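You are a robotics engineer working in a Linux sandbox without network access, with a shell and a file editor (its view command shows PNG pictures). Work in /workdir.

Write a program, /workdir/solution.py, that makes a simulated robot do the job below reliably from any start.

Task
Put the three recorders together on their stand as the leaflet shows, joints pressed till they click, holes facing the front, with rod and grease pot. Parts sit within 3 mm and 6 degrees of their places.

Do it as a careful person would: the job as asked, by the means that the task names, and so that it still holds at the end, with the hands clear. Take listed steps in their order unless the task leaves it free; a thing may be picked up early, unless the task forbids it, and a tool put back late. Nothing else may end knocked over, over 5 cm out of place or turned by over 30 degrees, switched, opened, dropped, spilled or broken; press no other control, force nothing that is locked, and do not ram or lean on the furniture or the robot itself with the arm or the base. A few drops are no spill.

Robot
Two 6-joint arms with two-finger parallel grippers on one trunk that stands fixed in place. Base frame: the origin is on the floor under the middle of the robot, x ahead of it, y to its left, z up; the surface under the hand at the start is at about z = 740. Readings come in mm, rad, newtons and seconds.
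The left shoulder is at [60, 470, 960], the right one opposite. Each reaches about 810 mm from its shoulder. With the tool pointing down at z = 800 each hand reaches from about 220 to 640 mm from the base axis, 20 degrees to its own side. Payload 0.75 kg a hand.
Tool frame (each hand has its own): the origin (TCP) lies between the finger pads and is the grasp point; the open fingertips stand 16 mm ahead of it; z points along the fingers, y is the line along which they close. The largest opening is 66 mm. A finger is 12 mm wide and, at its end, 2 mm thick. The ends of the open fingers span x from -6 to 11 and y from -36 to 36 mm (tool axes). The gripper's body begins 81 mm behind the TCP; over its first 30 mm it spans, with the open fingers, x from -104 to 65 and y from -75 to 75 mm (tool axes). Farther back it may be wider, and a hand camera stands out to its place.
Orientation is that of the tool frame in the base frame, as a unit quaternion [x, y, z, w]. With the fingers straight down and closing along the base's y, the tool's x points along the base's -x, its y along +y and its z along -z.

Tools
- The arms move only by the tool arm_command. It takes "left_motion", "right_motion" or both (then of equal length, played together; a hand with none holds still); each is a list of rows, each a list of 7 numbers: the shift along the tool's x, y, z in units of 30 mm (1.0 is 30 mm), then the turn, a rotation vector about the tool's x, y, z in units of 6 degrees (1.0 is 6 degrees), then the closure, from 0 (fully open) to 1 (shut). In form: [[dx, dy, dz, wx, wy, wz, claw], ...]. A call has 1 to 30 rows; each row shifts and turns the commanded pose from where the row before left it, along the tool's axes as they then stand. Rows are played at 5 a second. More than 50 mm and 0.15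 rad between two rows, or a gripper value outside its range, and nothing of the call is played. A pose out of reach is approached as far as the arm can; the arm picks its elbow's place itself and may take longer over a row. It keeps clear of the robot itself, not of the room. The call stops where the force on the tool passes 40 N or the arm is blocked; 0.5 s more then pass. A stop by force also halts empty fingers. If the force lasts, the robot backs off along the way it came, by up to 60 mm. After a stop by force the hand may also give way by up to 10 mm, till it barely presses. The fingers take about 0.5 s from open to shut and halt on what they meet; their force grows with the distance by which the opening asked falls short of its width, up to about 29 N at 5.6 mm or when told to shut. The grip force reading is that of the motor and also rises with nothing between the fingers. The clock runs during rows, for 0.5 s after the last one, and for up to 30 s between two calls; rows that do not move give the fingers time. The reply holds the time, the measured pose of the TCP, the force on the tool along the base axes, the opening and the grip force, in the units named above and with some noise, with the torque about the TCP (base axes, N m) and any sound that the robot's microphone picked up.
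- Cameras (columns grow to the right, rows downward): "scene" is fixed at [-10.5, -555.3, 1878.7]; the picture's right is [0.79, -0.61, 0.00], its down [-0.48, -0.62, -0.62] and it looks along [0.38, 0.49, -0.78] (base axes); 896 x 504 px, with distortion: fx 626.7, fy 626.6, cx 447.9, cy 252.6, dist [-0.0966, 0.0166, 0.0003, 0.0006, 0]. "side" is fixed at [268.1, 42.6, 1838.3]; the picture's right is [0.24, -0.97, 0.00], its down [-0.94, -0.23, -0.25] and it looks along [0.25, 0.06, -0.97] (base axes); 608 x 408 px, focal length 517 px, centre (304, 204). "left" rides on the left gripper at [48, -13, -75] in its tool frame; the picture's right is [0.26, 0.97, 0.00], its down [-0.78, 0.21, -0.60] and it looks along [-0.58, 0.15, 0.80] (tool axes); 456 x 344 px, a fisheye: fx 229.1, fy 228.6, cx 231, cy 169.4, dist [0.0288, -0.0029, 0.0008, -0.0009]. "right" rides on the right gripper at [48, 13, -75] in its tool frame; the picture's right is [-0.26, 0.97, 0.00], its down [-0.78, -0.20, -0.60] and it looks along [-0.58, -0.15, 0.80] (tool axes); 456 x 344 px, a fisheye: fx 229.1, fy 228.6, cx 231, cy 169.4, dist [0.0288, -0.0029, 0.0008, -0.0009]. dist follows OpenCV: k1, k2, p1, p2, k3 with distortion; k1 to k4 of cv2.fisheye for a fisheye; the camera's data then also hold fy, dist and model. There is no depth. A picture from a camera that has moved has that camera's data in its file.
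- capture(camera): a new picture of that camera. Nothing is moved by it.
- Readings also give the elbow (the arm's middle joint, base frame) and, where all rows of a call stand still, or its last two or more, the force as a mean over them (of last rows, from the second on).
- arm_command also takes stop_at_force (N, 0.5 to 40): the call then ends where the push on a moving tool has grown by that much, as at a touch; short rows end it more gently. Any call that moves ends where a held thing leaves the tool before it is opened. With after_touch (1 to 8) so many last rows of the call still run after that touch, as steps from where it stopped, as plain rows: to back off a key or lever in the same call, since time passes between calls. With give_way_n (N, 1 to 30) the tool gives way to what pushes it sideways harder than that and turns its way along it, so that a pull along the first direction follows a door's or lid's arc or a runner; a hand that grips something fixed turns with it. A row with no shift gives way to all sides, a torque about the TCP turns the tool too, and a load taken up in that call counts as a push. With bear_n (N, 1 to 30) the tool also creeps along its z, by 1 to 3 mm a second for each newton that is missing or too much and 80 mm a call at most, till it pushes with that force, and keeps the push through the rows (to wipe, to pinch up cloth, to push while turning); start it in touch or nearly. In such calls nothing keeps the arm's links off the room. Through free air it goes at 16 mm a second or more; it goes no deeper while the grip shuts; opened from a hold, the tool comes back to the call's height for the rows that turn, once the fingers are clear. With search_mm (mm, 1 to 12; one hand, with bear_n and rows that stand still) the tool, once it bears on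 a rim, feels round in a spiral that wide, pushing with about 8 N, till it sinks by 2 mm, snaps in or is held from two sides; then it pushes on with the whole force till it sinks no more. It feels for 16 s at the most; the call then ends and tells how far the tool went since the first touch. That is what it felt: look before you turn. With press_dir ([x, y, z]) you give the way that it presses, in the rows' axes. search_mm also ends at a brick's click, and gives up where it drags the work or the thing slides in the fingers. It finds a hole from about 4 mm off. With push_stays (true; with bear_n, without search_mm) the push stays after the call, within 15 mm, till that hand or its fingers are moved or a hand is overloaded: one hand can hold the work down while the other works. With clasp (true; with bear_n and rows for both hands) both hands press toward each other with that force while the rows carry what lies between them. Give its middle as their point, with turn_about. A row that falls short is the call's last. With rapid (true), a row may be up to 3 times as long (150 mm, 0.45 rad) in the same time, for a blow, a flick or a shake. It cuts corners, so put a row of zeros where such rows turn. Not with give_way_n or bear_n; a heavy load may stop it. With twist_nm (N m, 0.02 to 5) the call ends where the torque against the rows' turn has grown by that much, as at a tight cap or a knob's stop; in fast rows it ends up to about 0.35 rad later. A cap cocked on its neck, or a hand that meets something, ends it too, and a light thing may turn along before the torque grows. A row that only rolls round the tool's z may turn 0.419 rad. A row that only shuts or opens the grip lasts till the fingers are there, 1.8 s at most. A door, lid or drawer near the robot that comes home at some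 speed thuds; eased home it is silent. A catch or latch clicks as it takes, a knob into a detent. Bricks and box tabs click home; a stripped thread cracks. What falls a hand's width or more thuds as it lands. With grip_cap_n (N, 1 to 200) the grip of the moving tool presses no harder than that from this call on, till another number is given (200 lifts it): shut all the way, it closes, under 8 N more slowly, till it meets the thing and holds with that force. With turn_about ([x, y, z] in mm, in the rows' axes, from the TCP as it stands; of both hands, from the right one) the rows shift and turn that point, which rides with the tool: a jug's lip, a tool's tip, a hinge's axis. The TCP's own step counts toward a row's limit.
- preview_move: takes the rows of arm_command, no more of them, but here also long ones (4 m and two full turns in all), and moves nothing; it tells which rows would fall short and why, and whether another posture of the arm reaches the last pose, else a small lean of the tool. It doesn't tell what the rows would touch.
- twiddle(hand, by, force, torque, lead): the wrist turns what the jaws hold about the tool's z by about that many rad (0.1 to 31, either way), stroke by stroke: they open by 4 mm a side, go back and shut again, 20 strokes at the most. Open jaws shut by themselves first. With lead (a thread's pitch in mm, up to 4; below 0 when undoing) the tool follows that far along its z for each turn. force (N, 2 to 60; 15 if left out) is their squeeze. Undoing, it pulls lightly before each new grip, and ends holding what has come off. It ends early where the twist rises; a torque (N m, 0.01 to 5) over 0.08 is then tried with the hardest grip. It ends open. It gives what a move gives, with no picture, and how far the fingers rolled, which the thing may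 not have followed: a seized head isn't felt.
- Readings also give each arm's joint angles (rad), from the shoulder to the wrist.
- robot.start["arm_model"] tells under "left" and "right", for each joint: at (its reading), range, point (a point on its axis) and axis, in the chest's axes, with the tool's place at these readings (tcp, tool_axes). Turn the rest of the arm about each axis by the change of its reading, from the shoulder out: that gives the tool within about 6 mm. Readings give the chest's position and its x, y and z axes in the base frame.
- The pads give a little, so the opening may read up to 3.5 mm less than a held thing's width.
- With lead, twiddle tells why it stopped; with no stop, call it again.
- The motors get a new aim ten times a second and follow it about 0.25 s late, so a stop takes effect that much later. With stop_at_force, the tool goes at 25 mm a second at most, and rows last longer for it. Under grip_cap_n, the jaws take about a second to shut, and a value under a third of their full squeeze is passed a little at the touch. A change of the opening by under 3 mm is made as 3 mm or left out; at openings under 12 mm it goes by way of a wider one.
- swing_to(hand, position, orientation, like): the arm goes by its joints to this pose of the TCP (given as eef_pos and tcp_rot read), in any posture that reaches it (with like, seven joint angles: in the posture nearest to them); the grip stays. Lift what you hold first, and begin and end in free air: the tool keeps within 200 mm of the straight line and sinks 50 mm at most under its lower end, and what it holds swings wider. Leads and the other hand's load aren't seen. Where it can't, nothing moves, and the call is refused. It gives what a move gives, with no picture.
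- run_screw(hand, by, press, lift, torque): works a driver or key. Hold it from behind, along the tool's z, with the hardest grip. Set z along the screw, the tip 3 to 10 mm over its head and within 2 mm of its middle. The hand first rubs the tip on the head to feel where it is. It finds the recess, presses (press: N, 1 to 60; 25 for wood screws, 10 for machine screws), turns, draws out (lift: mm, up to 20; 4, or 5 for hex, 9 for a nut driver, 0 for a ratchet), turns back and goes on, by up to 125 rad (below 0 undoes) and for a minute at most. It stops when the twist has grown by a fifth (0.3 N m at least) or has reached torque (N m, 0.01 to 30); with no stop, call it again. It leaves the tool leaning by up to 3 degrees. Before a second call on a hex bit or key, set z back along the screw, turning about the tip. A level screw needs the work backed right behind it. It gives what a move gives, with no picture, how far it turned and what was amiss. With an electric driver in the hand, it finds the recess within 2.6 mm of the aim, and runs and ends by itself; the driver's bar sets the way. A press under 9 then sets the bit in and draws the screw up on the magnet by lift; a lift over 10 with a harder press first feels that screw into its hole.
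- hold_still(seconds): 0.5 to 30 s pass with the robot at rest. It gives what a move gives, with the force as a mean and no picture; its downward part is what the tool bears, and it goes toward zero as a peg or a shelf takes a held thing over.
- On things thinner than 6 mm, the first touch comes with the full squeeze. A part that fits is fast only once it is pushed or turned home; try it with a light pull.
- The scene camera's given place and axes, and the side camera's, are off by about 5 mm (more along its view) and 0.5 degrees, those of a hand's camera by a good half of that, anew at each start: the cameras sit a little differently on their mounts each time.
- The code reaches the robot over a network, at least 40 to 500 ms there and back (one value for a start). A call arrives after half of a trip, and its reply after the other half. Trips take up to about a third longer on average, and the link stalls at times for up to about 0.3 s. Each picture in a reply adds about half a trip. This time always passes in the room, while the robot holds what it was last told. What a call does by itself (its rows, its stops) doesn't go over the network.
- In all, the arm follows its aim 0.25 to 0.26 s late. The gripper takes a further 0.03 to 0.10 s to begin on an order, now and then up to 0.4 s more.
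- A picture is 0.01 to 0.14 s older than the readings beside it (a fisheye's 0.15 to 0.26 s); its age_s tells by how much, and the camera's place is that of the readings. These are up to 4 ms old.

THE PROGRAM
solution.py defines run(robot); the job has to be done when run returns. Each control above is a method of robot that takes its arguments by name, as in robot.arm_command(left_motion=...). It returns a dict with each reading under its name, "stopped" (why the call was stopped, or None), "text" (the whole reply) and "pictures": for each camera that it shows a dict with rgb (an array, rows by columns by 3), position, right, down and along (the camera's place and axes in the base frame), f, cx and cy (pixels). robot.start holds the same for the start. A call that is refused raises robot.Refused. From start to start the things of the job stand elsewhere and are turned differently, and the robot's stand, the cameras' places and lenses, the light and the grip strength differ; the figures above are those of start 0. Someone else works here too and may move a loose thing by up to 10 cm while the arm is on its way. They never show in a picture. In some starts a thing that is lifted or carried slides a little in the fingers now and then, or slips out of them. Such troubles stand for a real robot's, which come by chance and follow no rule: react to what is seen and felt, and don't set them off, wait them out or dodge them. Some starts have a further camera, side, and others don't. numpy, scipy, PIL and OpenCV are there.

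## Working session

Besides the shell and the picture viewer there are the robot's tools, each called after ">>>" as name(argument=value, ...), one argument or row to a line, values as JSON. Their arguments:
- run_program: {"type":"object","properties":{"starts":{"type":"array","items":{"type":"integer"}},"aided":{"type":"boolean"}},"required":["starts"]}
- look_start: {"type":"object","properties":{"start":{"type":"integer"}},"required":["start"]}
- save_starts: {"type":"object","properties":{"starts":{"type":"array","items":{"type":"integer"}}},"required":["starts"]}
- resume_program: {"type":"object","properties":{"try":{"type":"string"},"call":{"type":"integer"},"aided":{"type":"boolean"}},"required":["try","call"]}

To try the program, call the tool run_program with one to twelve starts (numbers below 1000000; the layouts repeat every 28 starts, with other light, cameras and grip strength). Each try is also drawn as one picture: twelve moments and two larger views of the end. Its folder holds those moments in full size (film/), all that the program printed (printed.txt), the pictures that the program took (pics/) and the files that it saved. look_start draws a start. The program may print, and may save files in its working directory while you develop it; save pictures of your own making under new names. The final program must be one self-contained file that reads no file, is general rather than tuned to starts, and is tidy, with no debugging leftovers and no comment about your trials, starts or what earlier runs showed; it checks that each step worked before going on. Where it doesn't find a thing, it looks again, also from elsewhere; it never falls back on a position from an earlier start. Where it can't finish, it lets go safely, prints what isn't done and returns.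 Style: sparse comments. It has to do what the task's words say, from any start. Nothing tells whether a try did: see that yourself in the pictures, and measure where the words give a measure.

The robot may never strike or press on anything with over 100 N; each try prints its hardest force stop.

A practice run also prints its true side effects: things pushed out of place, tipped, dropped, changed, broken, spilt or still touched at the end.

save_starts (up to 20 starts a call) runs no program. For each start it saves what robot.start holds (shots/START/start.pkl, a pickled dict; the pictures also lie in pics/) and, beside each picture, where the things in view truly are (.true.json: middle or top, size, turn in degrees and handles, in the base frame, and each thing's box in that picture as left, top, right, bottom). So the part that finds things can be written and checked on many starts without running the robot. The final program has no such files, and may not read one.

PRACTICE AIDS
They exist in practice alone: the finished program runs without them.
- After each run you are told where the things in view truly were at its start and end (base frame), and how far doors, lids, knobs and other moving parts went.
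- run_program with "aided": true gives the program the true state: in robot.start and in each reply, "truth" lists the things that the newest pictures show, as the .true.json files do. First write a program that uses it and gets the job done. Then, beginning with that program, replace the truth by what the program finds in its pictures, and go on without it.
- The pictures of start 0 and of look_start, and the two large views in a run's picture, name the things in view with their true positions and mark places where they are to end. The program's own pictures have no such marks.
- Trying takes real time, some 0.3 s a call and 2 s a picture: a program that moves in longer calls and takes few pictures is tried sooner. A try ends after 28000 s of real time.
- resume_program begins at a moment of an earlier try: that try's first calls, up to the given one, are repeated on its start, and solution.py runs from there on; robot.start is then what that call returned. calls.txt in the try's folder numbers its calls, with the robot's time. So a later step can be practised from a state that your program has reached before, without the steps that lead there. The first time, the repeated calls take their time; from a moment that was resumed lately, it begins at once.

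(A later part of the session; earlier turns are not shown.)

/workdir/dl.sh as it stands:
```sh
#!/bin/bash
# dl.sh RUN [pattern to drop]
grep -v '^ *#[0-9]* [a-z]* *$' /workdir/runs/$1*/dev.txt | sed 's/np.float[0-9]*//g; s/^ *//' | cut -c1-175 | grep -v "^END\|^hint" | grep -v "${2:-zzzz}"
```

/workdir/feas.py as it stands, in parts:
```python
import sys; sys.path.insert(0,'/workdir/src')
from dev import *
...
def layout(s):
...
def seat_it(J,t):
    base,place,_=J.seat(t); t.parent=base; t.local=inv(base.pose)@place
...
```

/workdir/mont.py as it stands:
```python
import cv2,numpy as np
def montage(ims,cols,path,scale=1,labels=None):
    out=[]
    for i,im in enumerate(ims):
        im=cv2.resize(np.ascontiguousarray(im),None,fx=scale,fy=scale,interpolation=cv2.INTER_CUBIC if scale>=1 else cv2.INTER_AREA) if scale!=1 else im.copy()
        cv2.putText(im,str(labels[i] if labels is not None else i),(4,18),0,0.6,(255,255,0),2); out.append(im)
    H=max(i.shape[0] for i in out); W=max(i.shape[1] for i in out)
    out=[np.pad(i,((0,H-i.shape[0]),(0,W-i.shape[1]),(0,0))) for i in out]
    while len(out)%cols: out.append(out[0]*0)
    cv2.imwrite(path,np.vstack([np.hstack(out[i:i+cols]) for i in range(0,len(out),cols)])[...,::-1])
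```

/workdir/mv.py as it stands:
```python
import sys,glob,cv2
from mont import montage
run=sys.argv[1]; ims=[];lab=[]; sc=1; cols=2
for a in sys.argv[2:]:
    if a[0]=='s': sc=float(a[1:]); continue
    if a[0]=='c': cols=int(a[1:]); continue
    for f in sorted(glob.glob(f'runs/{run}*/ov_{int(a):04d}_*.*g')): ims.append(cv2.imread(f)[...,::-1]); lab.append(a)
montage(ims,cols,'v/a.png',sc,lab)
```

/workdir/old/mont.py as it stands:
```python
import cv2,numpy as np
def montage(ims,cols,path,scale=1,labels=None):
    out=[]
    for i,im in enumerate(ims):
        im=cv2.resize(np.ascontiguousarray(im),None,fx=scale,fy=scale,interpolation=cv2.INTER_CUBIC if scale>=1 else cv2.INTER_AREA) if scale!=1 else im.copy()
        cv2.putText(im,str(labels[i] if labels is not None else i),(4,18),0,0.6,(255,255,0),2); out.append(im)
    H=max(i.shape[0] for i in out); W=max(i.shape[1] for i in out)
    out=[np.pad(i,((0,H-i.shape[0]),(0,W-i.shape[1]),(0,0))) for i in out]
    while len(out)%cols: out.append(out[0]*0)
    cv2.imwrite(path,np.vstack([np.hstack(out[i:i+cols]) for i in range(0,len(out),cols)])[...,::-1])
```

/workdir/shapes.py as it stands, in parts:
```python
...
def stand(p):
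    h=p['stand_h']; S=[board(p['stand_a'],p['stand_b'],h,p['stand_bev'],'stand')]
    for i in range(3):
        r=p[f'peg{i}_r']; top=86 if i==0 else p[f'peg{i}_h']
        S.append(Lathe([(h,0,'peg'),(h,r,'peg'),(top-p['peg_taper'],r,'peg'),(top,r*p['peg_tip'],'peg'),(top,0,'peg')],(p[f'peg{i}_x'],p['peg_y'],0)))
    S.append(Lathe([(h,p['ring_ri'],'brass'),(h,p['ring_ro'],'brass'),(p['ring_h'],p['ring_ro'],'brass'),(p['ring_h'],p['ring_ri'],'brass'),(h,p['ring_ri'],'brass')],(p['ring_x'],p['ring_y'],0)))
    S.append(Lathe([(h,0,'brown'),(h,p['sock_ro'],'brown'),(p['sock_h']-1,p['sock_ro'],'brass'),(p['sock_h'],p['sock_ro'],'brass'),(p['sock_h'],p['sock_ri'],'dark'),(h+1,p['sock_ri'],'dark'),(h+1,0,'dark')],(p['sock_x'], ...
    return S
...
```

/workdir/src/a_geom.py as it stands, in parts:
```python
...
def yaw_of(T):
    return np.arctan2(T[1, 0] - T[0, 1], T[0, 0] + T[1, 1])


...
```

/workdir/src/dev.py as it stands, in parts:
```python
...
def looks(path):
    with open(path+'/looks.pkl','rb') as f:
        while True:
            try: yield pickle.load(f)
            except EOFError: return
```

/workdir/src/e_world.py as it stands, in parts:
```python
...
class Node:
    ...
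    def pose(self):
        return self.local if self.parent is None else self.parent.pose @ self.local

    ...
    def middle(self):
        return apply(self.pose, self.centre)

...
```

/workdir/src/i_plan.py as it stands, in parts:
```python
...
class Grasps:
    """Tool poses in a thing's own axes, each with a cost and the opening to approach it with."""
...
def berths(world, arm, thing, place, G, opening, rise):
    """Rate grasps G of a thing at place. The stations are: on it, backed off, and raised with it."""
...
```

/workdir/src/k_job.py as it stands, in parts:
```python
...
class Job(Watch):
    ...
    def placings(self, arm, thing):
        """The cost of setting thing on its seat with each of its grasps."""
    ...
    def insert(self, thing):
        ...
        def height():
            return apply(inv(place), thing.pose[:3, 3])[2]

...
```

```bash
cd /workdir; for s in 12 17 5; do echo "=== $s"; ./dl.sh 020_start$s "^creep\|^doubt\|^marks\|^locate\|^#\|^face" | awk '/checkpoint rod/{f=1} f' | head -24; done
```

```text
=== 12
== checkpoint rod call 775 clock 1508.0 cpu 125 [stand [-3.   8.8 -0.1] tilt 0.1/0 yaw -32.4/-33.0] [rod [0.2 0.8 0.1] tilt 0.9/2 yaw -62.1/-66.0]
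ways l inf l 31.6 l inf r inf r inf r inf
took black head left h 45 tilt 0 off 1.5 gap 16.3 of 19.7
regrasp black head direct inf over inf
took black head right h 73 tilt 0 off 1.6 gap 18.1 of 22.8
regrasp black head direct inf over inf
!! no place to put down the black head
regrasp black head direct inf over inf
!! no place to put down the black head
regrasp black head direct inf over inf
!! no place to put down the black head
regrasp black head direct inf over inf
!! no place to put down the black head
regrasp black head direct inf over inf
!! no place to put down the black head
regrasp black head direct inf over inf
!! no place to put down the black head
regrasp black head direct inf over inf
!! no place to put down the black head
regrasp black head direct inf over inf
!! no place to put down the black head
regrasp black head direct inf over inf
!! no place to put down the black head
regrasp black head direct inf over inf
=== 17
== checkpoint rod call 802 clock 1461.5 cpu 154 [stand [-7.   2.8  0.1] tilt 0.1/0 yaw 28.4/28.0] [rod [ 0.8 -0.6  0. ] tilt 1.2/2 yaw 18.8/3.0]
ways l inf l 31.7 l 16.2 r inf r inf r inf
took black head left h 33 tilt -45 off 2.0 gap 27.3 of 19.4
!! the fingers missed the black head
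ways l inf l 31.6 l 19.3 r inf r inf r inf
recheck short rest -0.12
!! the black head is not where it was
ways l inf l 31.6 l 14.9 r inf r inf r inf
recheck brown head 0.15
took black head left h 33 tilt -45 off 0.4 gap 27.0 of 19.4
!! the fingers missed the black head
ways l inf l 31.6 l 15.1 r inf r inf r inf
recheck brown head 0.28
recheck brown head 0.18
took black head left h 33 tilt -45 off 0.6 gap 27.0 of 19.4
!! the fingers missed the black head
ways l inf l 31.9 l inf r inf r inf r inf
took black head left h 45 tilt -15 off 0.5 gap 16.6 of 19.7
regrasp black head direct inf over inf
recheck stand -0.14
ways l inf l 31.8 l 15.5 r inf r inf r inf
recheck brown head 0.26
recheck brown head 0.14
took black head left h 33 tilt -45 off 3.6 gap 27.2 of 19.4
=== 5
== checkpoint rod call 581 clock 1047.7 cpu 83 [stand [ 1.6 20.1 -0.1] tilt 0.1/0 yaw -163.3/-165.0] [rod [ 0.9 -2.5  0.5] tilt 1.4/2 yaw -43.2/-54.0]
ways l 2.0 l 31.7 r inf r inf r inf
took black head left h 33 tilt 0 off 1.3 gap 29.2 of 19.4
!! the fingers missed the black head
ways l 2.0 l 31.7 r inf r inf r inf
took black head left h 45 tilt 0 off 3.7 gap 15.5 of 19.7
entered 10.3 of 13.2 [-0.1  -0.06] [-2.5, 2.2, 3.0]
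heard snap
pressed 6 ['snap'] 14.58 -1.1
askew black [ 1.43 -0.99 -0.78] True [(0.9), (0.7), (0.8)]
== checkpoint black head call 643 clock 1129.5 cpu 89 [stand [ 1.9 20.2 -0.1] tilt 0.1/0 yaw -163.4/-165.0] [black foot [-0.4 -0.8 -0. ] tilt 0.3/0 yaw -161.9/-164.0] [black m
ways l 1.6 l 31.0 r inf r inf r inf
took cream head left h 59 tilt -15 off 0.9 gap 20.9 of 23.5
entered 12.2 of 15.8 [-0.49 -0.87] [0.2, -0.3, 2.1]
heard snap
pressed 7 ['snap'] 19.72 -0.7
askew cream [1.17 0.34 0.2 ] True [(1.1), (0.8), (0.8)]
== checkpoint cream head call 683 clock 1189.2 cpu 93 [stand [ 1.8 20.2 -0.1] tilt 0.1/0 yaw -163.4/-165.0] [cream foot [ 0.1  0.2 -0.5] tilt 0.5/0 yaw -162.2/-164.0] [cream m
ways l 8.6 l 30.8 l 10.6 r inf r inf r inf
took brown head left h 21 tilt -15 off 0.6 gap 36.0 of 37.3
show brown head 0.95 [26. -4.]
recheck long rest 0.17
entered 18.2 of 20.8 [-0.13 -0.84] [0.3, -0.4, 0.2]
heard snap
```

```bash
cd /workdir; export OMP_NUM_THREADS=1 OPENBLAS_NUM_THREADS=1; ls shots | tr '\n' ' '; cat > t.py <<'E'
from feas import *
k_job.trace=lambda *a:None
for s in map(int,sys.argv[1:]):
    J,T=layout(s)
    for n in ORDER:
        t=J.things[n]
        if n=='black head': break
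        seat_it(J,t)
    G=J.grasps[t]=Grasps(t)
    print(s,'stand',J.stand.pose[:3,3].round(),round(yaw_of(J.stand.pose)/DEG),'head',t.middle.round(),'rest',round(yaw_of(t.parent.pose)/DEG))
    for a in J.arms.values():
        pl=J.placings(a,t); pk=berths(J.world,a,t,t.pose,G.poses,G.opening,45)[0]
        for name,c in (('place',pl),('pick',pk)):
            c=c.reshape(5,7,24,2)
            print(a.name,name)
            for i in range(5):
                ok=np.isfinite(c[i]).any((0,2))
                if ok.any(): print('  h%2.0f'%G.height.reshape(5,-1)[i,0],np.round(c[i].min((1,2)),1),np.flatnonzero(ok)*15)
E
python3 t.py 4 12 17
```

```text
0 1 10 11 12 13 14 15 16 17 18 19 2 20 21 22 23 24 25 26 27 3 4 5 6 7 8 9 4 stand [538. 221. 740.] 14 head [592. 450. 772.] rest -71
left place
  h11 [inf 8.5 3.3 3.  3.1 3.6 4.5] [ 90 105]
  h33 [inf 2.5 0.7 0.4 0.6 1.1 1.7] [ 90 105]
  h45 [inf 2.  0.5 0.3 0.5 0.9 1.5] [ 90 105 120]
  h56 [inf 1.9 0.7 0.5 0.7 1.2 1.8] [ 90 105 120]
  h73 [inf 2.1 1.1 1.  1.2 1.6 2.2] [ 75  90 105 120 135]
left pick
  h11 [2.8 2.9 0.8 0.6 1.8 inf inf] [255 270 285]
  h33 [2.7 2.9 1.4 1.4 4.5 inf inf] [255 270 285]
  h45 [3.  2.7 1.4 1.4 6.  inf inf] [255 270 285]
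  h56 [3.1 2.6 1.4 1.8 8.6 inf inf] [255 270]
  h73 [1.9 2.  1.2 2.5 inf inf inf] [255 270 285]
right place
right pick
12 stand [558. 179. 740.] -33 head [505. 415. 772.] rest -85
left place
  h45 [inf inf inf inf 4.3 4.8 6.9] [120 240]
  h56 [inf inf inf 4.2 3.6 4.1 4.2] [120 240]
  h73 [inf inf 5.9 3.5 1.4 2.5 5.1] [120 135 225 240]
left pick
  h11 [2.6 4.3 1.8 0.6 0.6 0.6 inf] [255 270 285]
  h33 [2.8 4.9 2.1 1.4 1.4 2.3 inf] [255 270 285]
  h45 [3.  5.  1.9 1.4 1.4 3.6 inf] [255 270 285]
  h56 [3.2 inf 1.8 1.4 1.4 4.7 inf] [255 270 285]
  h73 [2.4 3.6 1.5 1.4 1.4 inf inf] [255 270 285]
right place
right pick
17 stand [486.  33. 740.] 30 head [517. 268. 772.] rest -85
left place
  h11 [inf 8.6 3.  2.8 3.8 5.3 5.3] [ 90 105]
  h33 [inf 4.1 0.5 0.2 1.  2.5 2.1] [ 90 105]
  h45 [inf 3.7 0.3 0.1 0.9 2.2 1.6] [ 90 105 120]
  h56 [inf 4.  0.6 0.4 1.1 2.2 1.7] [ 90 105 120]
  h73 [inf 4.4 0.9 0.8 1.7 2.5 2.1] [ 45  60  75  90 105 120 135]
left pick
  h11 [2.  2.6 0.8 0.6 0.7 3.8 inf] [255 270 285]
  h33 [1.9 2.6 1.5 1.4 1.6 inf inf] [255 270 285]
  h45 [2.2 2.6 1.4 1.4 1.9 inf inf] [255 270 285]
  h56 [2.3 2.5 1.4 1.4 2.8 inf inf] [255 270]
  h73 [1.6 2.  1.2 1.4 4.6 inf inf] [255 270 285]
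right place
  h45 [inf inf inf inf 6.9 inf inf] [240]
  h56 [inf inf inf 6.3 6.2 inf inf] [240]
  h73 [inf inf 8.4 5.8 3.9 inf inf] [240]
right pick
```

```bash
cd /workdir; ./dl.sh 020_start12 "^creep\|^doubt\|^locate" | awk '/checkpoint survey/{f=1} /checkpoint cream foot/{f=0} f' | head -90
```

```text
== checkpoint survey call 38 clock 109.9 cpu 14 [stand [-2.6  8.4 -0. ] tilt 0.0/0 yaw -32.2/-33.0]
face black foot 0.25 right [85.  4.  4.]
marks black foot px 0/267 at 174 like 0.00 odds 0.06
face black foot 0.26 right [ 84. 156.  34.]
marks black foot px 127/227 at 100 like 0.51 odds 0.07
face black foot 0.26 right [ 111. -128.   39.]
marks black foot px 70/119 at -76 like 0.61 odds 0.26
face black foot 0.35 right [88. 84. 21.]
marks black foot px 0/236 at -82 like 0.00 odds 0.41
face black foot 0.53 right [ 99. -59.  32.]
marks black foot px 158/164 at -76 like 0.77 odds 1.00
ways l inf l inf r inf r 7.4
took black foot right h 23 tilt 60 off 1.1 gap 16.3 of 16.1
#70 right black foot:59/0.5 [black foot [ 4.  -1.5  1.5] tilt 2.9/0 yaw -75.7/-75.0]
relay black foot direct inf over 1.1
#72 right black foot:57/0.6 [black foot [ 1.3 -2.9  1.3] tilt 1.6/3 yaw -101.3/-100.0]
ways l 1.0 l 7.3 r inf r 7.3
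took black foot left h 47 tilt 60 off 1.5 gap 20.7 of 22.4
#92 left black foot:138/0.9 [black foot [ 1.9 -0.9 -0.1] tilt 1.5/0 yaw -100.9/-99.0]
#96 left black foot:139/0.9 [black foot [ 1.1  0.7 -1.5] tilt 1.7/2 yaw -32.5/-30.0]
face black foot 0.00 None []
#100 right black foot:39/0.9 [black foot [ 1.1  0.2 -1.3] tilt 0.2/0 yaw -32.0/-30.0]
entered 24.2 of 31.0 [-0.2   0.01] [0.0, 0.3, 0.6]
lowered -0.2 [0.7, 1.0, 1.2]
face black foot 0.76 left [ 96. -21.  31.]
marks black foot px 157/175 at 4 like 0.72 odds 1.00
face black foot 0.80 left [ 85. -22.  37.]
marks black foot px 186/198 at 0 like 0.76 odds 1.00
askew black [4.15] True [(0.9)]
swivel black foot by -4.2 cost 0.8
took black foot left h 47 tilt 60 off 0.6 gap 20.4 of 22.4
turned -3.8
face black foot 0.71 left [103. -15.  33.]
marks black foot px 141/152 at 6 like 0.72 odds 1.00
face black foot 0.63 left [ 86. -35.   7.]
marks black foot px 214/265 at 0 like 0.72 odds 1.00
askew black [4.76] True [(0.9)]
swivel black foot by -4.8 cost 0.8
took black foot left h 47 tilt 60 off 0.6 gap 20.4 of 22.4
turned -4.2
face black foot 0.84 left [ 89. -28.   3.]
marks black foot px 231/246 at -6 like 0.80 odds 1.00
askew black [-6.22] True [(1.2)]
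swivel black foot by 6.2 cost 0.7
took black foot left h 47 tilt 60 off 0.4 gap 20.0 of 22.4
turned 6.1
face black foot 0.61 left [115. -11.  32.]
marks black foot px 122/124 at 0 like 0.66 odds 1.00
face black foot 0.94 left [ 85. -18.  20.]
marks black foot px 235/250 at 0 like 0.80 odds 1.00
askew black [0.19] True [(0.9)]
== checkpoint black foot call 178 clock 387.1 cpu 32 [stand [-3.6  6.8 -0.1] tilt 0.1/0 yaw -32.2/-33.0] [black foot [ 0.4  1.2 -0.6] tilt 0.3/0 yaw -32.0/-32.0]
face cream foot 0.29 left [102. 173.   3.]
marks cream foot px 0/275 at -130 like 0.00 odds 0.03
face cream foot 0.34 left [ 96. -24.  22.]
marks cream foot px 0/279 at -136 like 0.00 odds 0.06
face cream foot 0.51 left [96. 67. 11.]
marks cream foot px 0/276 at -136 like 0.00 odds 0.12
face cream foot 0.62 left [  91. -117.   32.]
marks cream foot px 265/276 at -104 like 0.81 odds 1.00
ways l 0.4 l 7.1 r inf r inf
took cream foot left h 31 tilt 60 off 0.3 gap 19.6 of 19.1
#207 left cream foot:78/0.6 [cream foot [-3.  -0.5 -1.2] tilt 1.7/0 yaw -103.2/-103.0]
#209 left cream foot:78/0.6 [cream foot [-0.7 -0.8 -1.7] tilt 1.5/1 yaw -32.3/-32.0]
face cream foot 0.57 right [143.   0.  -0.]
marks cream foot px 157/157 at 0 like 0.92 odds 1.00
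#211 right cream foot:56/0.7 [cream foot [ 0.2 -0.4 -1. ] tilt 0.5/1 yaw -31.6/-32.0]
#215 right cream foot:41/1.0 [cream foot [-0.5  0.1 -1.2] tilt 0.9/2 yaw -31.4/-33.0]
entered 36.8 of 42.0 [-1.08 -1.19] [-1.5, 0.3, 1.9]
lowered -0.5 [-0.7, 1.3, 3.1]
face cream foot 1.08 left [102. -14.  10.]
marks cream foot px 263/271 at 0 like 0.76 odds 1.00
askew cream [-0.2] True [(1.0)]
```

```bash
cd /workdir; ./dl.sh 020_start12 "^creep\|^doubt\|^locate" | awk '/checkpoint pot/{f=1} /checkpoint black middle/{print; f=0} f' | head -150
```

```text
== checkpoint pot call 426 clock 847.5 cpu 65 [stand [-3.1  8.5 -0.1] tilt 0.1/0 yaw -32.3/-33.0] [pot [ 0.2 -0.2  0.1] tilt 0.1/0 yaw -92.2/-112.0]
ways l inf l 38.3 l inf r inf r inf r inf
took black middle left h 37 tilt -45 off 2.8 gap 22.9 of 16.6
!! the fingers missed the black middle
ways l inf l 37.9 l inf r inf r inf r inf
took black middle left h 37 tilt -45 off 1.2 gap 22.6 of 16.6
!! the fingers missed the black middle
ways l inf l 37.0 l inf r inf r inf r inf
took black middle left h 49 tilt -45 off 0.6 gap 15.5 of 17.0
recheck long rest 0.04
recheck brown middle -0.03
recheck cream middle -0.07
#469 left long rest:89/0.2 brown middle:107/0.0 cream middle:33/0.3 black middle:109/0.7 [black middle [ 0.9 -0.2  1.6] tilt 91.7/90 yaw -91.3/-90.0]
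regrasp black middle direct inf over inf
recheck brown middle 0.19
#471 left brown middle:72/0.2 black middle:156/0.9 [black middle [ 2.5 -1.9 -0. ] tilt 152.5/153 yaw -176.7/13.0]
#476 right black middle:93/0.9 [black middle [ 1.  -2.4  0.2] tilt 152.5/153 yaw -176.0/13.0]
recheck brown middle 0.28
recheck cream middle 0.22
#478 right brown middle:78/0.3 cream middle:51/0.3 black middle:116/0.9 [black middle [ 0.9 -2.4  0.5] tilt 152.6/153 yaw -175.6/13.0]
took black middle right h 86 tilt 0 off 0.3 gap 14.4 of 18.0
recheck brown middle 0.22
#485 left brown middle:79/0.2 black middle:91/0.9 [black middle [ 2.  -2.   0.5] tilt 152.5/153 yaw -178.8/13.0]
recheck brown middle 0.26
#486 right brown middle:89/0.2 black middle:112/0.7 black head:21/0.1 [black middle [ 1.5 -2.1  0.4] tilt 152.5/153 yaw -177.7/13.0]
regrasp black middle direct inf over 4.7
recheck long rest 0.03
#489 right long rest:43/0.2 black middle:113/0.7 [black middle [ 0.2 -2.1 -0. ] tilt 136.7/138 yaw 141.9/-3.0]
recheck long rest 0.56
recheck brown middle 0.22
#494 left long rest:48/0.2 brown middle:64/0.3 black middle:82/0.9 [black middle [ 1.6 -2.3  0.2] tilt 136.9/138 yaw 142.4/-3.0]
recheck long rest 0.5
recheck brown middle 0.23
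#497 left long rest:47/0.2 brown middle:74/0.3 black middle:96/0.9 [black middle [ 1.6 -2.2  1.1] tilt 137.1/138 yaw 141.8/-3.0]
took black middle left h 37 tilt 15 off 0.6 gap 12.9 of 16.6
recheck long rest 0.19
#504 right long rest:52/0.2 black middle:110/0.9 [black middle [ 0.4 -1.6  0.7] tilt 137.5/138 yaw 143.5/-3.0]
recheck brown middle 0.22
#505 left brown middle:78/0.3 black middle:86/0.8 [black middle [ 0.9 -1.2  0.8] tilt 137.7/138 yaw 141.7/-4.0]
#512 left black middle:90/1.0 [black middle [ 0.3 -0.2 -0.8] tilt 0.4/0 yaw -33.3/-35.0]
#517 right black middle:40/0.9 [black middle [ 0.3 -0.8 -0.5] tilt 0.9/1 yaw -32.0/-33.0]
entered 9.2 of 10.7 [ 1.56 -0.24] [-4.8, 3.1, 5.0]
heard snap
pressed 8 ['snap'] 20.65 0.7
face black foot 0.52 left [131.  -9.   6.]
marks black foot px 132/133 at -2 like 0.27 odds 0.88
#543 left cream foot:26/0.2
face black foot 0.49 left [134.  -6.  20.]
marks black foot px 115/115 at -4 like 0.57 odds 0.97
face black foot 0.51 left [138. -15.  21.]
MISS black foot 1
marks black foot px 114/115 at -4 like 0.43 odds 0.97
askew black [0.43 0.2 ] True [(1.6), (0.5)]
== checkpoint black middle call 548 clock 1075.9 cpu 84 [stand [-3.2  8.8 -0.1] tilt 0.1/0 yaw -32.4/-33.0] [black foot [-0.3 -1.  -0.7] tilt 0.7/0 yaw -31.9/-10.0] [black mid
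```

```bash
cd /workdir; ./dl.sh 020_start12 "^locate" | awk '/^#512/{f=1} /checkpoint black middle/{print; f=0} f' | head -40; cat > t2.py <<'E'
import sys; sys.path.insert(0,'/workdir/src')
from dev import *
run,a,b=sys.argv[1],int(sys.argv[2]),int(sys.argv[3]); names=[n.replace('_',' ') for n in sys.argv[4:]]
import glob; d=glob.glob('/workdir/runs/'+run+'*')[0]
for L in looks(d):
    if a<=L['n']<=b:
        print(L['n'],L['camera'],*[(n,L['truth'][n]['centre'],L['truth'][n].get('yaw'),L['truth'][n].get('tilt')) for n in names if n in L['truth']])
E
python3 t2.py 020_start12 100 560 black_foot; grep -n "" runs/020_start12/calls.txt | sed -n 515,545p | cut -c1-200
```

```text
#512 left black middle:90/1.0 [black middle [ 0.3 -0.2 -0.8] tilt 0.4/0 yaw -33.3/-35.0]
doubt [0.33 0.88] roll 0.8
#517 right black middle:40/0.9 [black middle [ 0.3 -0.8 -0.5] tilt 0.9/1 yaw -32.0/-33.0]
doubt [0.32 0.4 ] roll 0.8
creep 0.4 -0.0 9.6 [-2.7, 1.8, 1.2]
creep -0.6 0.4 8.1 [1.1, 0.1, 1.2]
creep -0.5 -0.9 4.1 [-2.2, 3.7, 0.1]
creep -0.1 -1.0 4.1 [0.1, -0.1, -0.5]
creep -0.0 -1.6 1.2 [2.4, -3.5, -0.8]
creep 0.2 0.9 6.9 [1.6, -1.6, -0.6]
creep 0.3 1.3 7.9 [0.6, -0.3, -0.3]
creep -0.4 0.8 2.9 [0.7, -0.7, -0.1]
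creep 0.3 -0.2 2.9 [0.4, 0.7, 0.1]
entered 9.2 of 10.7 [ 1.56 -0.24] [-4.8, 3.1, 5.0]
heard snap
pressed 8 ['snap'] 20.65 0.7
face black foot 0.52 left [131.  -9.   6.]
marks black foot px 132/133 at -2 like 0.27 odds 0.88
#543 left cream foot:26/0.2
face black foot 0.49 left [134.  -6.  20.]
marks black foot px 115/115 at -4 like 0.57 odds 0.97
face black foot 0.51 left [138. -15.  21.]
MISS black foot 1
marks black foot px 114/115 at -4 like 0.43 odds 0.97
askew black [0.43 0.2 ] True [(1.6), (0.5)]
== checkpoint black middle call 548 clock 1075.9 cpu 84 [stand [-3.2  8.8 -0.1] tilt 0.1/0 yaw -32.4/-33.0] [black foot [-0.3 -1.  -0.7] tilt 0.7/0 yaw -31.9/-10.0] [black mid
100 right ('black foot', [595.0, 155.0, 834.0], -30.0, 0)
110 left ('black foot', [597.0, 154.0, 791.0], -29.0, 0)
113 left ('black foot', [597.0, 154.0, 791.0], -29.0, 0)
115 left ('black foot', [597.0, 154.0, 791.0], -29.0, 0)
118 left ('black foot', [597.0, 154.0, 791.0], -29.0, 0)
120 left ('black foot', [597.0, 154.0, 791.0], -29.0, 0)
127 left ('black foot', [597.0, 153.0, 791.0], -28.0, 0)
129 left ('black foot', [597.0, 153.0, 791.0], -28.0, 0)
131 left ('black foot', [597.0, 153.0, 791.0], -28.0, 0)
135 left ('black foot', [597.0, 153.0, 791.0], -28.0, 0)
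138 left ('black foot', [597.0, 153.0, 791.0], -28.0, 0)
146 left ('black foot', [597.0, 154.0, 791.0], -38.0, 0)
150 left ('black foot', [597.0, 154.0, 791.0], -38.0, 0)
155 left ('black foot', [597.0, 154.0, 791.0], -38.0, 0)
157 left ('black foot', [597.0, 154.0, 791.0], -38.0, 0)
170 left ('black foot', [596.0, 153.0, 791.0], -32.0, 0)
174 left ('black foot', [596.0, 153.0, 791.0], -32.0, 0)
178 left ('black foot', [596.0, 153.0, 791.0], -32.0, 0)
180 left ('black foot', [596.0, 153.0, 791.0], -32.0, 0)
182 left ('black foot', [596.0, 153.0, 791.0], -32.0, 0)
187 left ('black foot', [596.0, 153.0, 791.0], -32.0, 0)
191 left ('black foot', [596.0, 153.0, 791.0], -32.0, 0)
194 left ('black foot', [596.0, 153.0, 791.0], -32.0, 0)
197 left ('black foot', [596.0, 153.0, 791.0], -32.0, 0)
199 left ('black foot', [596.0, 153.0, 791.0], -32.0, 0)
207 left ('black foot', [596.0, 153.0, 791.0], -32.0, 0)
209 left ('black foot', [596.0, 153.0, 791.0], -32.0, 0)
211 right ('black foot', [596.0, 153.0, 791.0], -32.0, 0)
215 right ('black foot', [596.0, 153.0, 791.0], -32.0, 0)
230 left ('black foot', [596.0, 153.0, 791.0], -32.0, 0)
233 left ('black foot', [596.0, 153.0, 791.0], -32.0, 0)
235 right ('black foot', [596.0, 153.0, 791.0], -32.0, 0)
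239 right ('black foot', [596.0, 153.0, 791.0], -32.0, 0)
244 right ('black foot', [596.0, 153.0, 791.0], -32.0, 0)
246 right ('black foot', [596.0, 153.0, 791.0], -32.0, 0)
253 right ('black foot', [596.0, 153.0, 791.0], -32.0, 0)
256 right ('black foot', [596.0, 153.0, 791.0], -32.0, 0)
263 right ('black foot', [596.0, 153.0, 791.0], -32.0, 0)
268 left ('black foot', [596.0, 153.0, 791.0], -32.0, 0)
271 left ('black foot', [596.0, 153.0, 791.0], -32.0, 0)
279 left ('black foot', [596.0, 153.0, 791.0], -32.0, 0)
282 left ('black foot', [596.0, 153.0, 791.0], -32.0, 0)
287 right ('black foot', [596.0, 153.0, 791.0], -32.0, 0)
292 right ('black foot', [596.0, 153.0, 791.0], -32.0, 0)
296 right ('black foot', [596.0, 153.0, 791.0], -32.0, 0)
306 left ('black foot', [596.0, 153.0, 791.0], -32.0, 0)
309 left ('black foot', [596.0, 153.0, 791.0], -32.0, 0)
311 left ('black foot', [596.0, 153.0, 791.0], -32.0, 0)
314 left ('black foot', [596.0, 153.0, 791.0], -32.0, 0)
317 left ('black foot', [596.0, 153.0, 791.0], -32.0, 0)
325 left ('black foot', [596.0, 153.0, 791.0], -32.0, 0)
327 left ('black foot', [596.0, 153.0, 791.0], -32.0, 0)
334 left ('black foot', [596.0, 153.0, 791.0], -32.0, 0)
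336 left ('black foot', [596.0, 153.0, 791.0], -32.0, 0)
339 left ('black foot', [596.0, 153.0, 791.0], -32.0, 0)
341 left ('black foot', [596.0, 153.0, 791.0], -32.0, 0)
346 left ('black foot', [596.0, 153.0, 791.0], -32.0, 0)
348 left ('black foot', [596.0, 153.0, 791.0], -32.0, 0)
356 left ('black foot', [596.0, 153.0, 791.0], -32.0, 0)
358 left ('black foot', [596.0, 153.0, 791.0], -32.0, 0)
362 left ('black foot', [596.0, 153.0, 791.0], -32.0, 0)
364 left ('black foot', [596.0, 153.0, 791.0], -32.0, 0)
371 left ('black foot', [596.0, 153.0, 791.0], -32.0, 0)
373 left ('black foot', [596.0, 153.0, 791.0], -32.0, 0)
380 left ('black foot', [596.0, 153.0, 791.0], -32.0, 0)
382 left ('black foot', [596.0, 153.0, 791.0], -32.0, 0)
384 left ('black foot', [596.0, 153.0, 791.0], -32.0, 0)
388 left ('black foot', [596.0, 153.0, 791.0], -32.0, 0)
391 left ('black foot', [596.0, 153.0, 791.0], -32.0, 0)
399 left ('black foot', [596.0, 153.0, 791.0], -32.0, 0)
402 left ('black foot', [596.0, 153.0, 791.0], -32.0, 0)
405 right ('black foot', [596.0, 153.0, 791.0], -32.0, 0)
407 right ('black foot', [596.0, 153.0, 791.0], -32.0, 0)
409 right ('black foot', [596.0, 153.0, 791.0], -32.0, 0)
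411 right ('black foot', [596.0, 153.0, 791.0], -32.0, 0)
426 left ('black foot', [597.0, 154.0, 791.0], -11.0, 0)
428 left ('black foot', [597.0, 154.0, 791.0], -11.0, 0)
433 left ('black foot', [597.0, 154.0, 791.0], -11.0, 0)
435 left ('black foot', [597.0, 154.0, 791.0], -11.0, 0)
447 left ('black foot', [597.0, 154.0, 791.0], -11.0, 0)
450 left ('black foot', [597.0, 154.0, 791.0], -11.0, 0)
462 left ('black foot', [597.0, 154.0, 791.0], -11.0, 0)
465 left ('black foot', [597.0, 154.0, 791.0], -11.0, 0)
469 left ('black foot', [597.0, 154.0, 791.0], -11.0, 0)
471 left ('black foot', [597.0, 154.0, 791.0], -11.0, 0)
476 right ('black foot', [597.0, 154.0, 791.0], -11.0, 0)
478 right ('black foot', [597.0, 154.0, 791.0], -11.0, 0)
485 left ('black foot', [597.0, 154.0, 791.0], -11.0, 0)
486 right ('black foot', [597.0, 154.0, 791.0], -11.0, 0)
489 right ('black foot', [597.0, 154.0, 791.0], -11.0, 0)
494 left ('black foot', [597.0, 154.0, 791.0], -11.0, 0)
497 left ('black foot', [597.0, 154.0, 791.0], -11.0, 0)
504 right ('black foot', [597.0, 154.0, 791.0], -11.0, 0)
505 left ('black foot', [597.0, 154.0, 791.0], -11.0, 0)
512 left ('black foot', [597.0, 154.0, 791.0], -11.0, 0)
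517 right ('black foot', [597.0, 154.0, 791.0], -11.0, 0)
539 left ('black foot', [597.0, 154.0, 791.0], -10.0, 0)
543 left ('black foot', [597.0, 154.0, 791.0], -10.0, 0)
545 left ('black foot', [597.0, 154.0, 791.0], -10.0, 0)
548 left ('black foot', [597.0, 154.0, 791.0], -10.0, 0)
553 right ('black foot', [597.0, 154.0, 791.0], -10.0, 0)
556 right ('black foot', [597.0, 154.0, 791.0], -10.0, 0)
515:515 1007.4 s swing_to
516:516 1009.5 s arm_command
517:517 1009.8 s capture
518:518 1011.4 s arm_command
519:519 1012.4 s arm_command
520:520 1013.5 s arm_command
521:521 1014.5 s arm_command
522:522 1015.6 s arm_command
523:523 1016.6 s arm_command
524:524 1017.6 s arm_command
525:525 1018.7 s arm_command
526:526 1020.3 s arm_command
527:527 1021.9 s arm_command
528:528 1023.6 s arm_command
529:529 1025.3 s arm_command
530:530 1026.9 s arm_command
531:531 1028.5 s arm_command
532:532 1030.1 s arm_command
533:533 1031.7 s arm_command
534:534 1033.4 s arm_command
535:535 1035.2 s arm_command
536:536 1036.8 s arm_command
537:537 1038.7 s arm_command
538:538 1040.3 s arm_command
539:539 1040.6 s capture
540:540 1049.0 s arm_command
541:541 1054.8 s arm_command
542:542 1060.5 s arm_command
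543:543 1060.8 s capture
544:544 1064.3 s arm_command
545:545 1064.6 s capture
```

```bash
cd /workdir; ./dl.sh 020_start12 "^locate" | awk '/checkpoint brown foot/{f=1} /checkpoint pot/{print; f=0} f' | head -60; python3 mv.py 020_start12 405 409 411 426 s0.75 c2
```

```text
== checkpoint brown foot call 309 clock 660.8 cpu 52 [stand [-3.6  8.6 -0.1] tilt 0.1/0 yaw -32.3/-33.0] [brown foot [-0.1 -0.6  0.4] tilt 0.3/0 yaw -30.8/-32.0]
ways l 7.8 l 7.6 r inf r inf
took pot left h 16 tilt 75 off 0.7 gap 28.5 of 29.8
#325 left pot:61/0.8 [pot [-2.2 -0.1 -1.4] tilt 0.3/0 yaw 0.3/-20.0]
relay pot direct inf over inf
regrasp pot direct inf over inf
#327 left pot:60/0.8 [pot [-1.6  0.  -1.5] tilt 0.1/0 yaw 0.2/-20.0]
ways l 7.9 l 7.7 r inf r inf
took pot left h 16 tilt 75 off 0.7 gap 28.5 of 29.8
#346 left pot:63/0.8 [pot [-1.8 -0.1 -1.7] tilt 0.2/0 yaw 0.3/-20.0]
relay pot direct inf over inf
regrasp pot direct inf over inf
#348 left pot:62/0.9 [pot [-2.2 -0.3 -1.8] tilt 0.3/0 yaw -0.1/-20.0]
ways l 7.9 l 7.7 r inf r inf
recheck short rest 0.12
#364 left short rest:43/0.3
took pot left h 16 tilt 60 off 0.7 gap 28.9 of 29.8
recheck short rest 0.06
#371 left pot:34/0.8 short rest:34/0.2 [pot [-1.1 -0.  -2.4] tilt 0.5/0 yaw 0.3/-20.0]
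relay pot direct inf over inf
regrasp pot direct inf over inf
recheck short rest 0.06
#373 left pot:34/0.9 short rest:34/0.2 [pot [-1.2  0.2 -2.6] tilt 0.1/0 yaw 0.0/-20.0]
recheck short rest 0.27
#380 left short rest:51/0.3
ways l 8.0 l 7.8 r inf r inf
recheck short rest 0.13
#388 left short rest:44/0.2
recheck short rest 0.09
#391 left short rest:44/0.2
took pot left h 16 tilt 60 off 1.7 gap 28.9 of 29.8
recheck short rest 0.02
#399 left pot:33/0.8 short rest:36/0.3 [pot [-0.7 -0.3 -1.9] tilt 0.5/0 yaw 0.3/-20.0]
#402 left pot:34/0.9 [pot [ 0.3 -0.1 -2. ] tilt 0.2/0 yaw -92.0/-112.0]
doubt [0.42 0.84] roll 6.2
#405 right pot:25/0.8 [pot [ 0.9 -0.4 -1.5] tilt 0.9/0 yaw -92.0/-112.0]
doubt [0.4  0.66] roll 6.2
#407 right pot:22/0.7 [pot [ 1.1  0.2 -1.6] tilt 1.2/0 yaw -92.0/-112.0]
doubt [0.41 0.6 ] roll 6.2
#409 right pot:25/0.5 [pot [ 1.2  0.4 -1. ] tilt 0.8/0 yaw -92.0/-112.0]
doubt [0.4  0.54] roll 6.2
#411 right pot:26/0.6 [pot [ 0.1 -0.  -1. ] tilt 0.8/0 yaw -92.0/-112.0]
doubt [0.41 0.51] roll 6.2
creep 1.1 -0.1 10.9 [4.2, -2.6, -1.3]
creep -0.1 0.8 7.3 [-3.9, 1.9, 0.1]
creep -1.9 -0.4 1.8 [7.4, -3.4, -1.5]
creep 0.1 -0.1 7.4 [-0.8, -0.1, -2.8]
creep 2.1 0.2 8.1 [-2.8, 2.2, 1.5]
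creep -1.0 -0.9 1.0 [1.9, 0.0, 1.3]
creep 0.3 -1.5 4.9 [-1.9, 0.4, -0.4]
creep 0.3 1.7 5.3 [-6.4, 2.5, 0.3]
creep -0.7 0.4 1.1 [-0.5, -0.4, 0.9]
entered 2.2 of 6.0 [ 0.35 -0.15] [-5.2, 1.9, 1.1]
lowered -0.9 [0.1, 1.0, 9.0]
recheck black middle 0.17
#426 left black middle:48/0.3
== checkpoint pot call 426 clock 847.5 cpu 65 [stand [-3.1  8.5 -0.1] tilt 0.1/0 yaw -32.3/-33.0] [pot [ 0.2 -0.2  0.1] tilt 0.1/0 yaw -92.2/-112.0]
```

View /workdir/v/a.png

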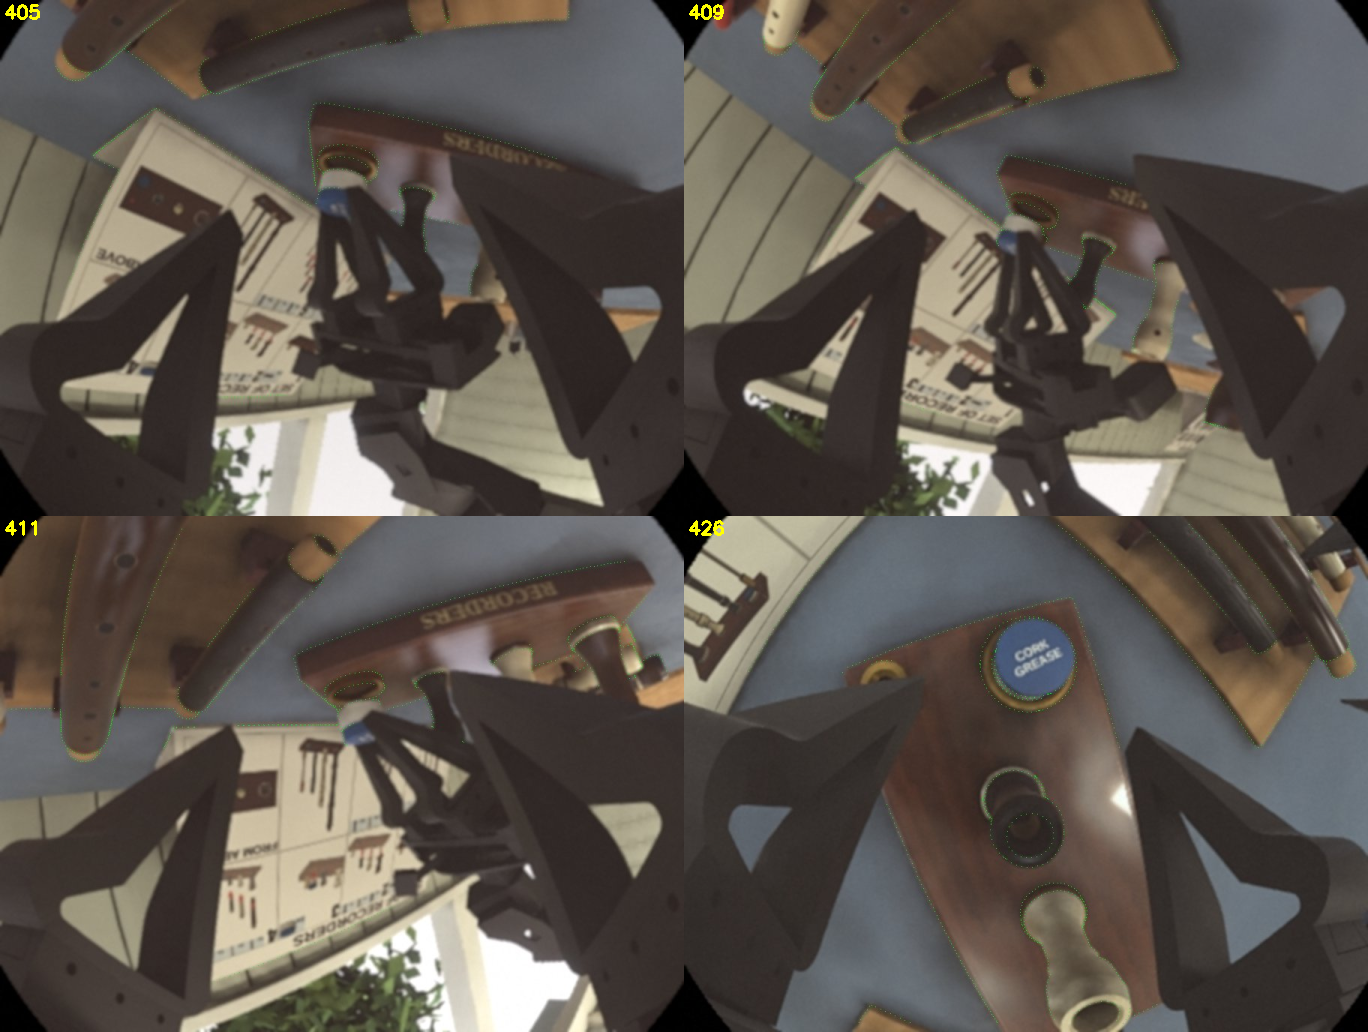

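```bash
cd /workdir; python3 mv.py 020_start12 364 373 388 399 s0.75 c2;  python3 t2.py 020_start12 0 420 short_rest | awk 'NR%12==1'
```

```text
3 scene
35 right ('short rest', [505.0, 418.0, 755.0], -85.0, 0)
78 right ('short rest', [505.0, 418.0, 755.0], -85.0, 0)
129 left ('short rest', [505.0, 418.0, 755.0], -85.0, 0)
182 left ('short rest', [505.0, 418.0, 755.0], -85.0, 0)
235 right ('short rest', [505.0, 418.0, 755.0], -85.0, 0)
292 right ('short rest', [505.0, 418.0, 755.0], -85.0, 0)
341 left ('short rest', [505.0, 418.0, 755.0], -85.0, 0)
388 left ('short rest', [505.0, 418.0, 755.0], -85.0, 0)
```

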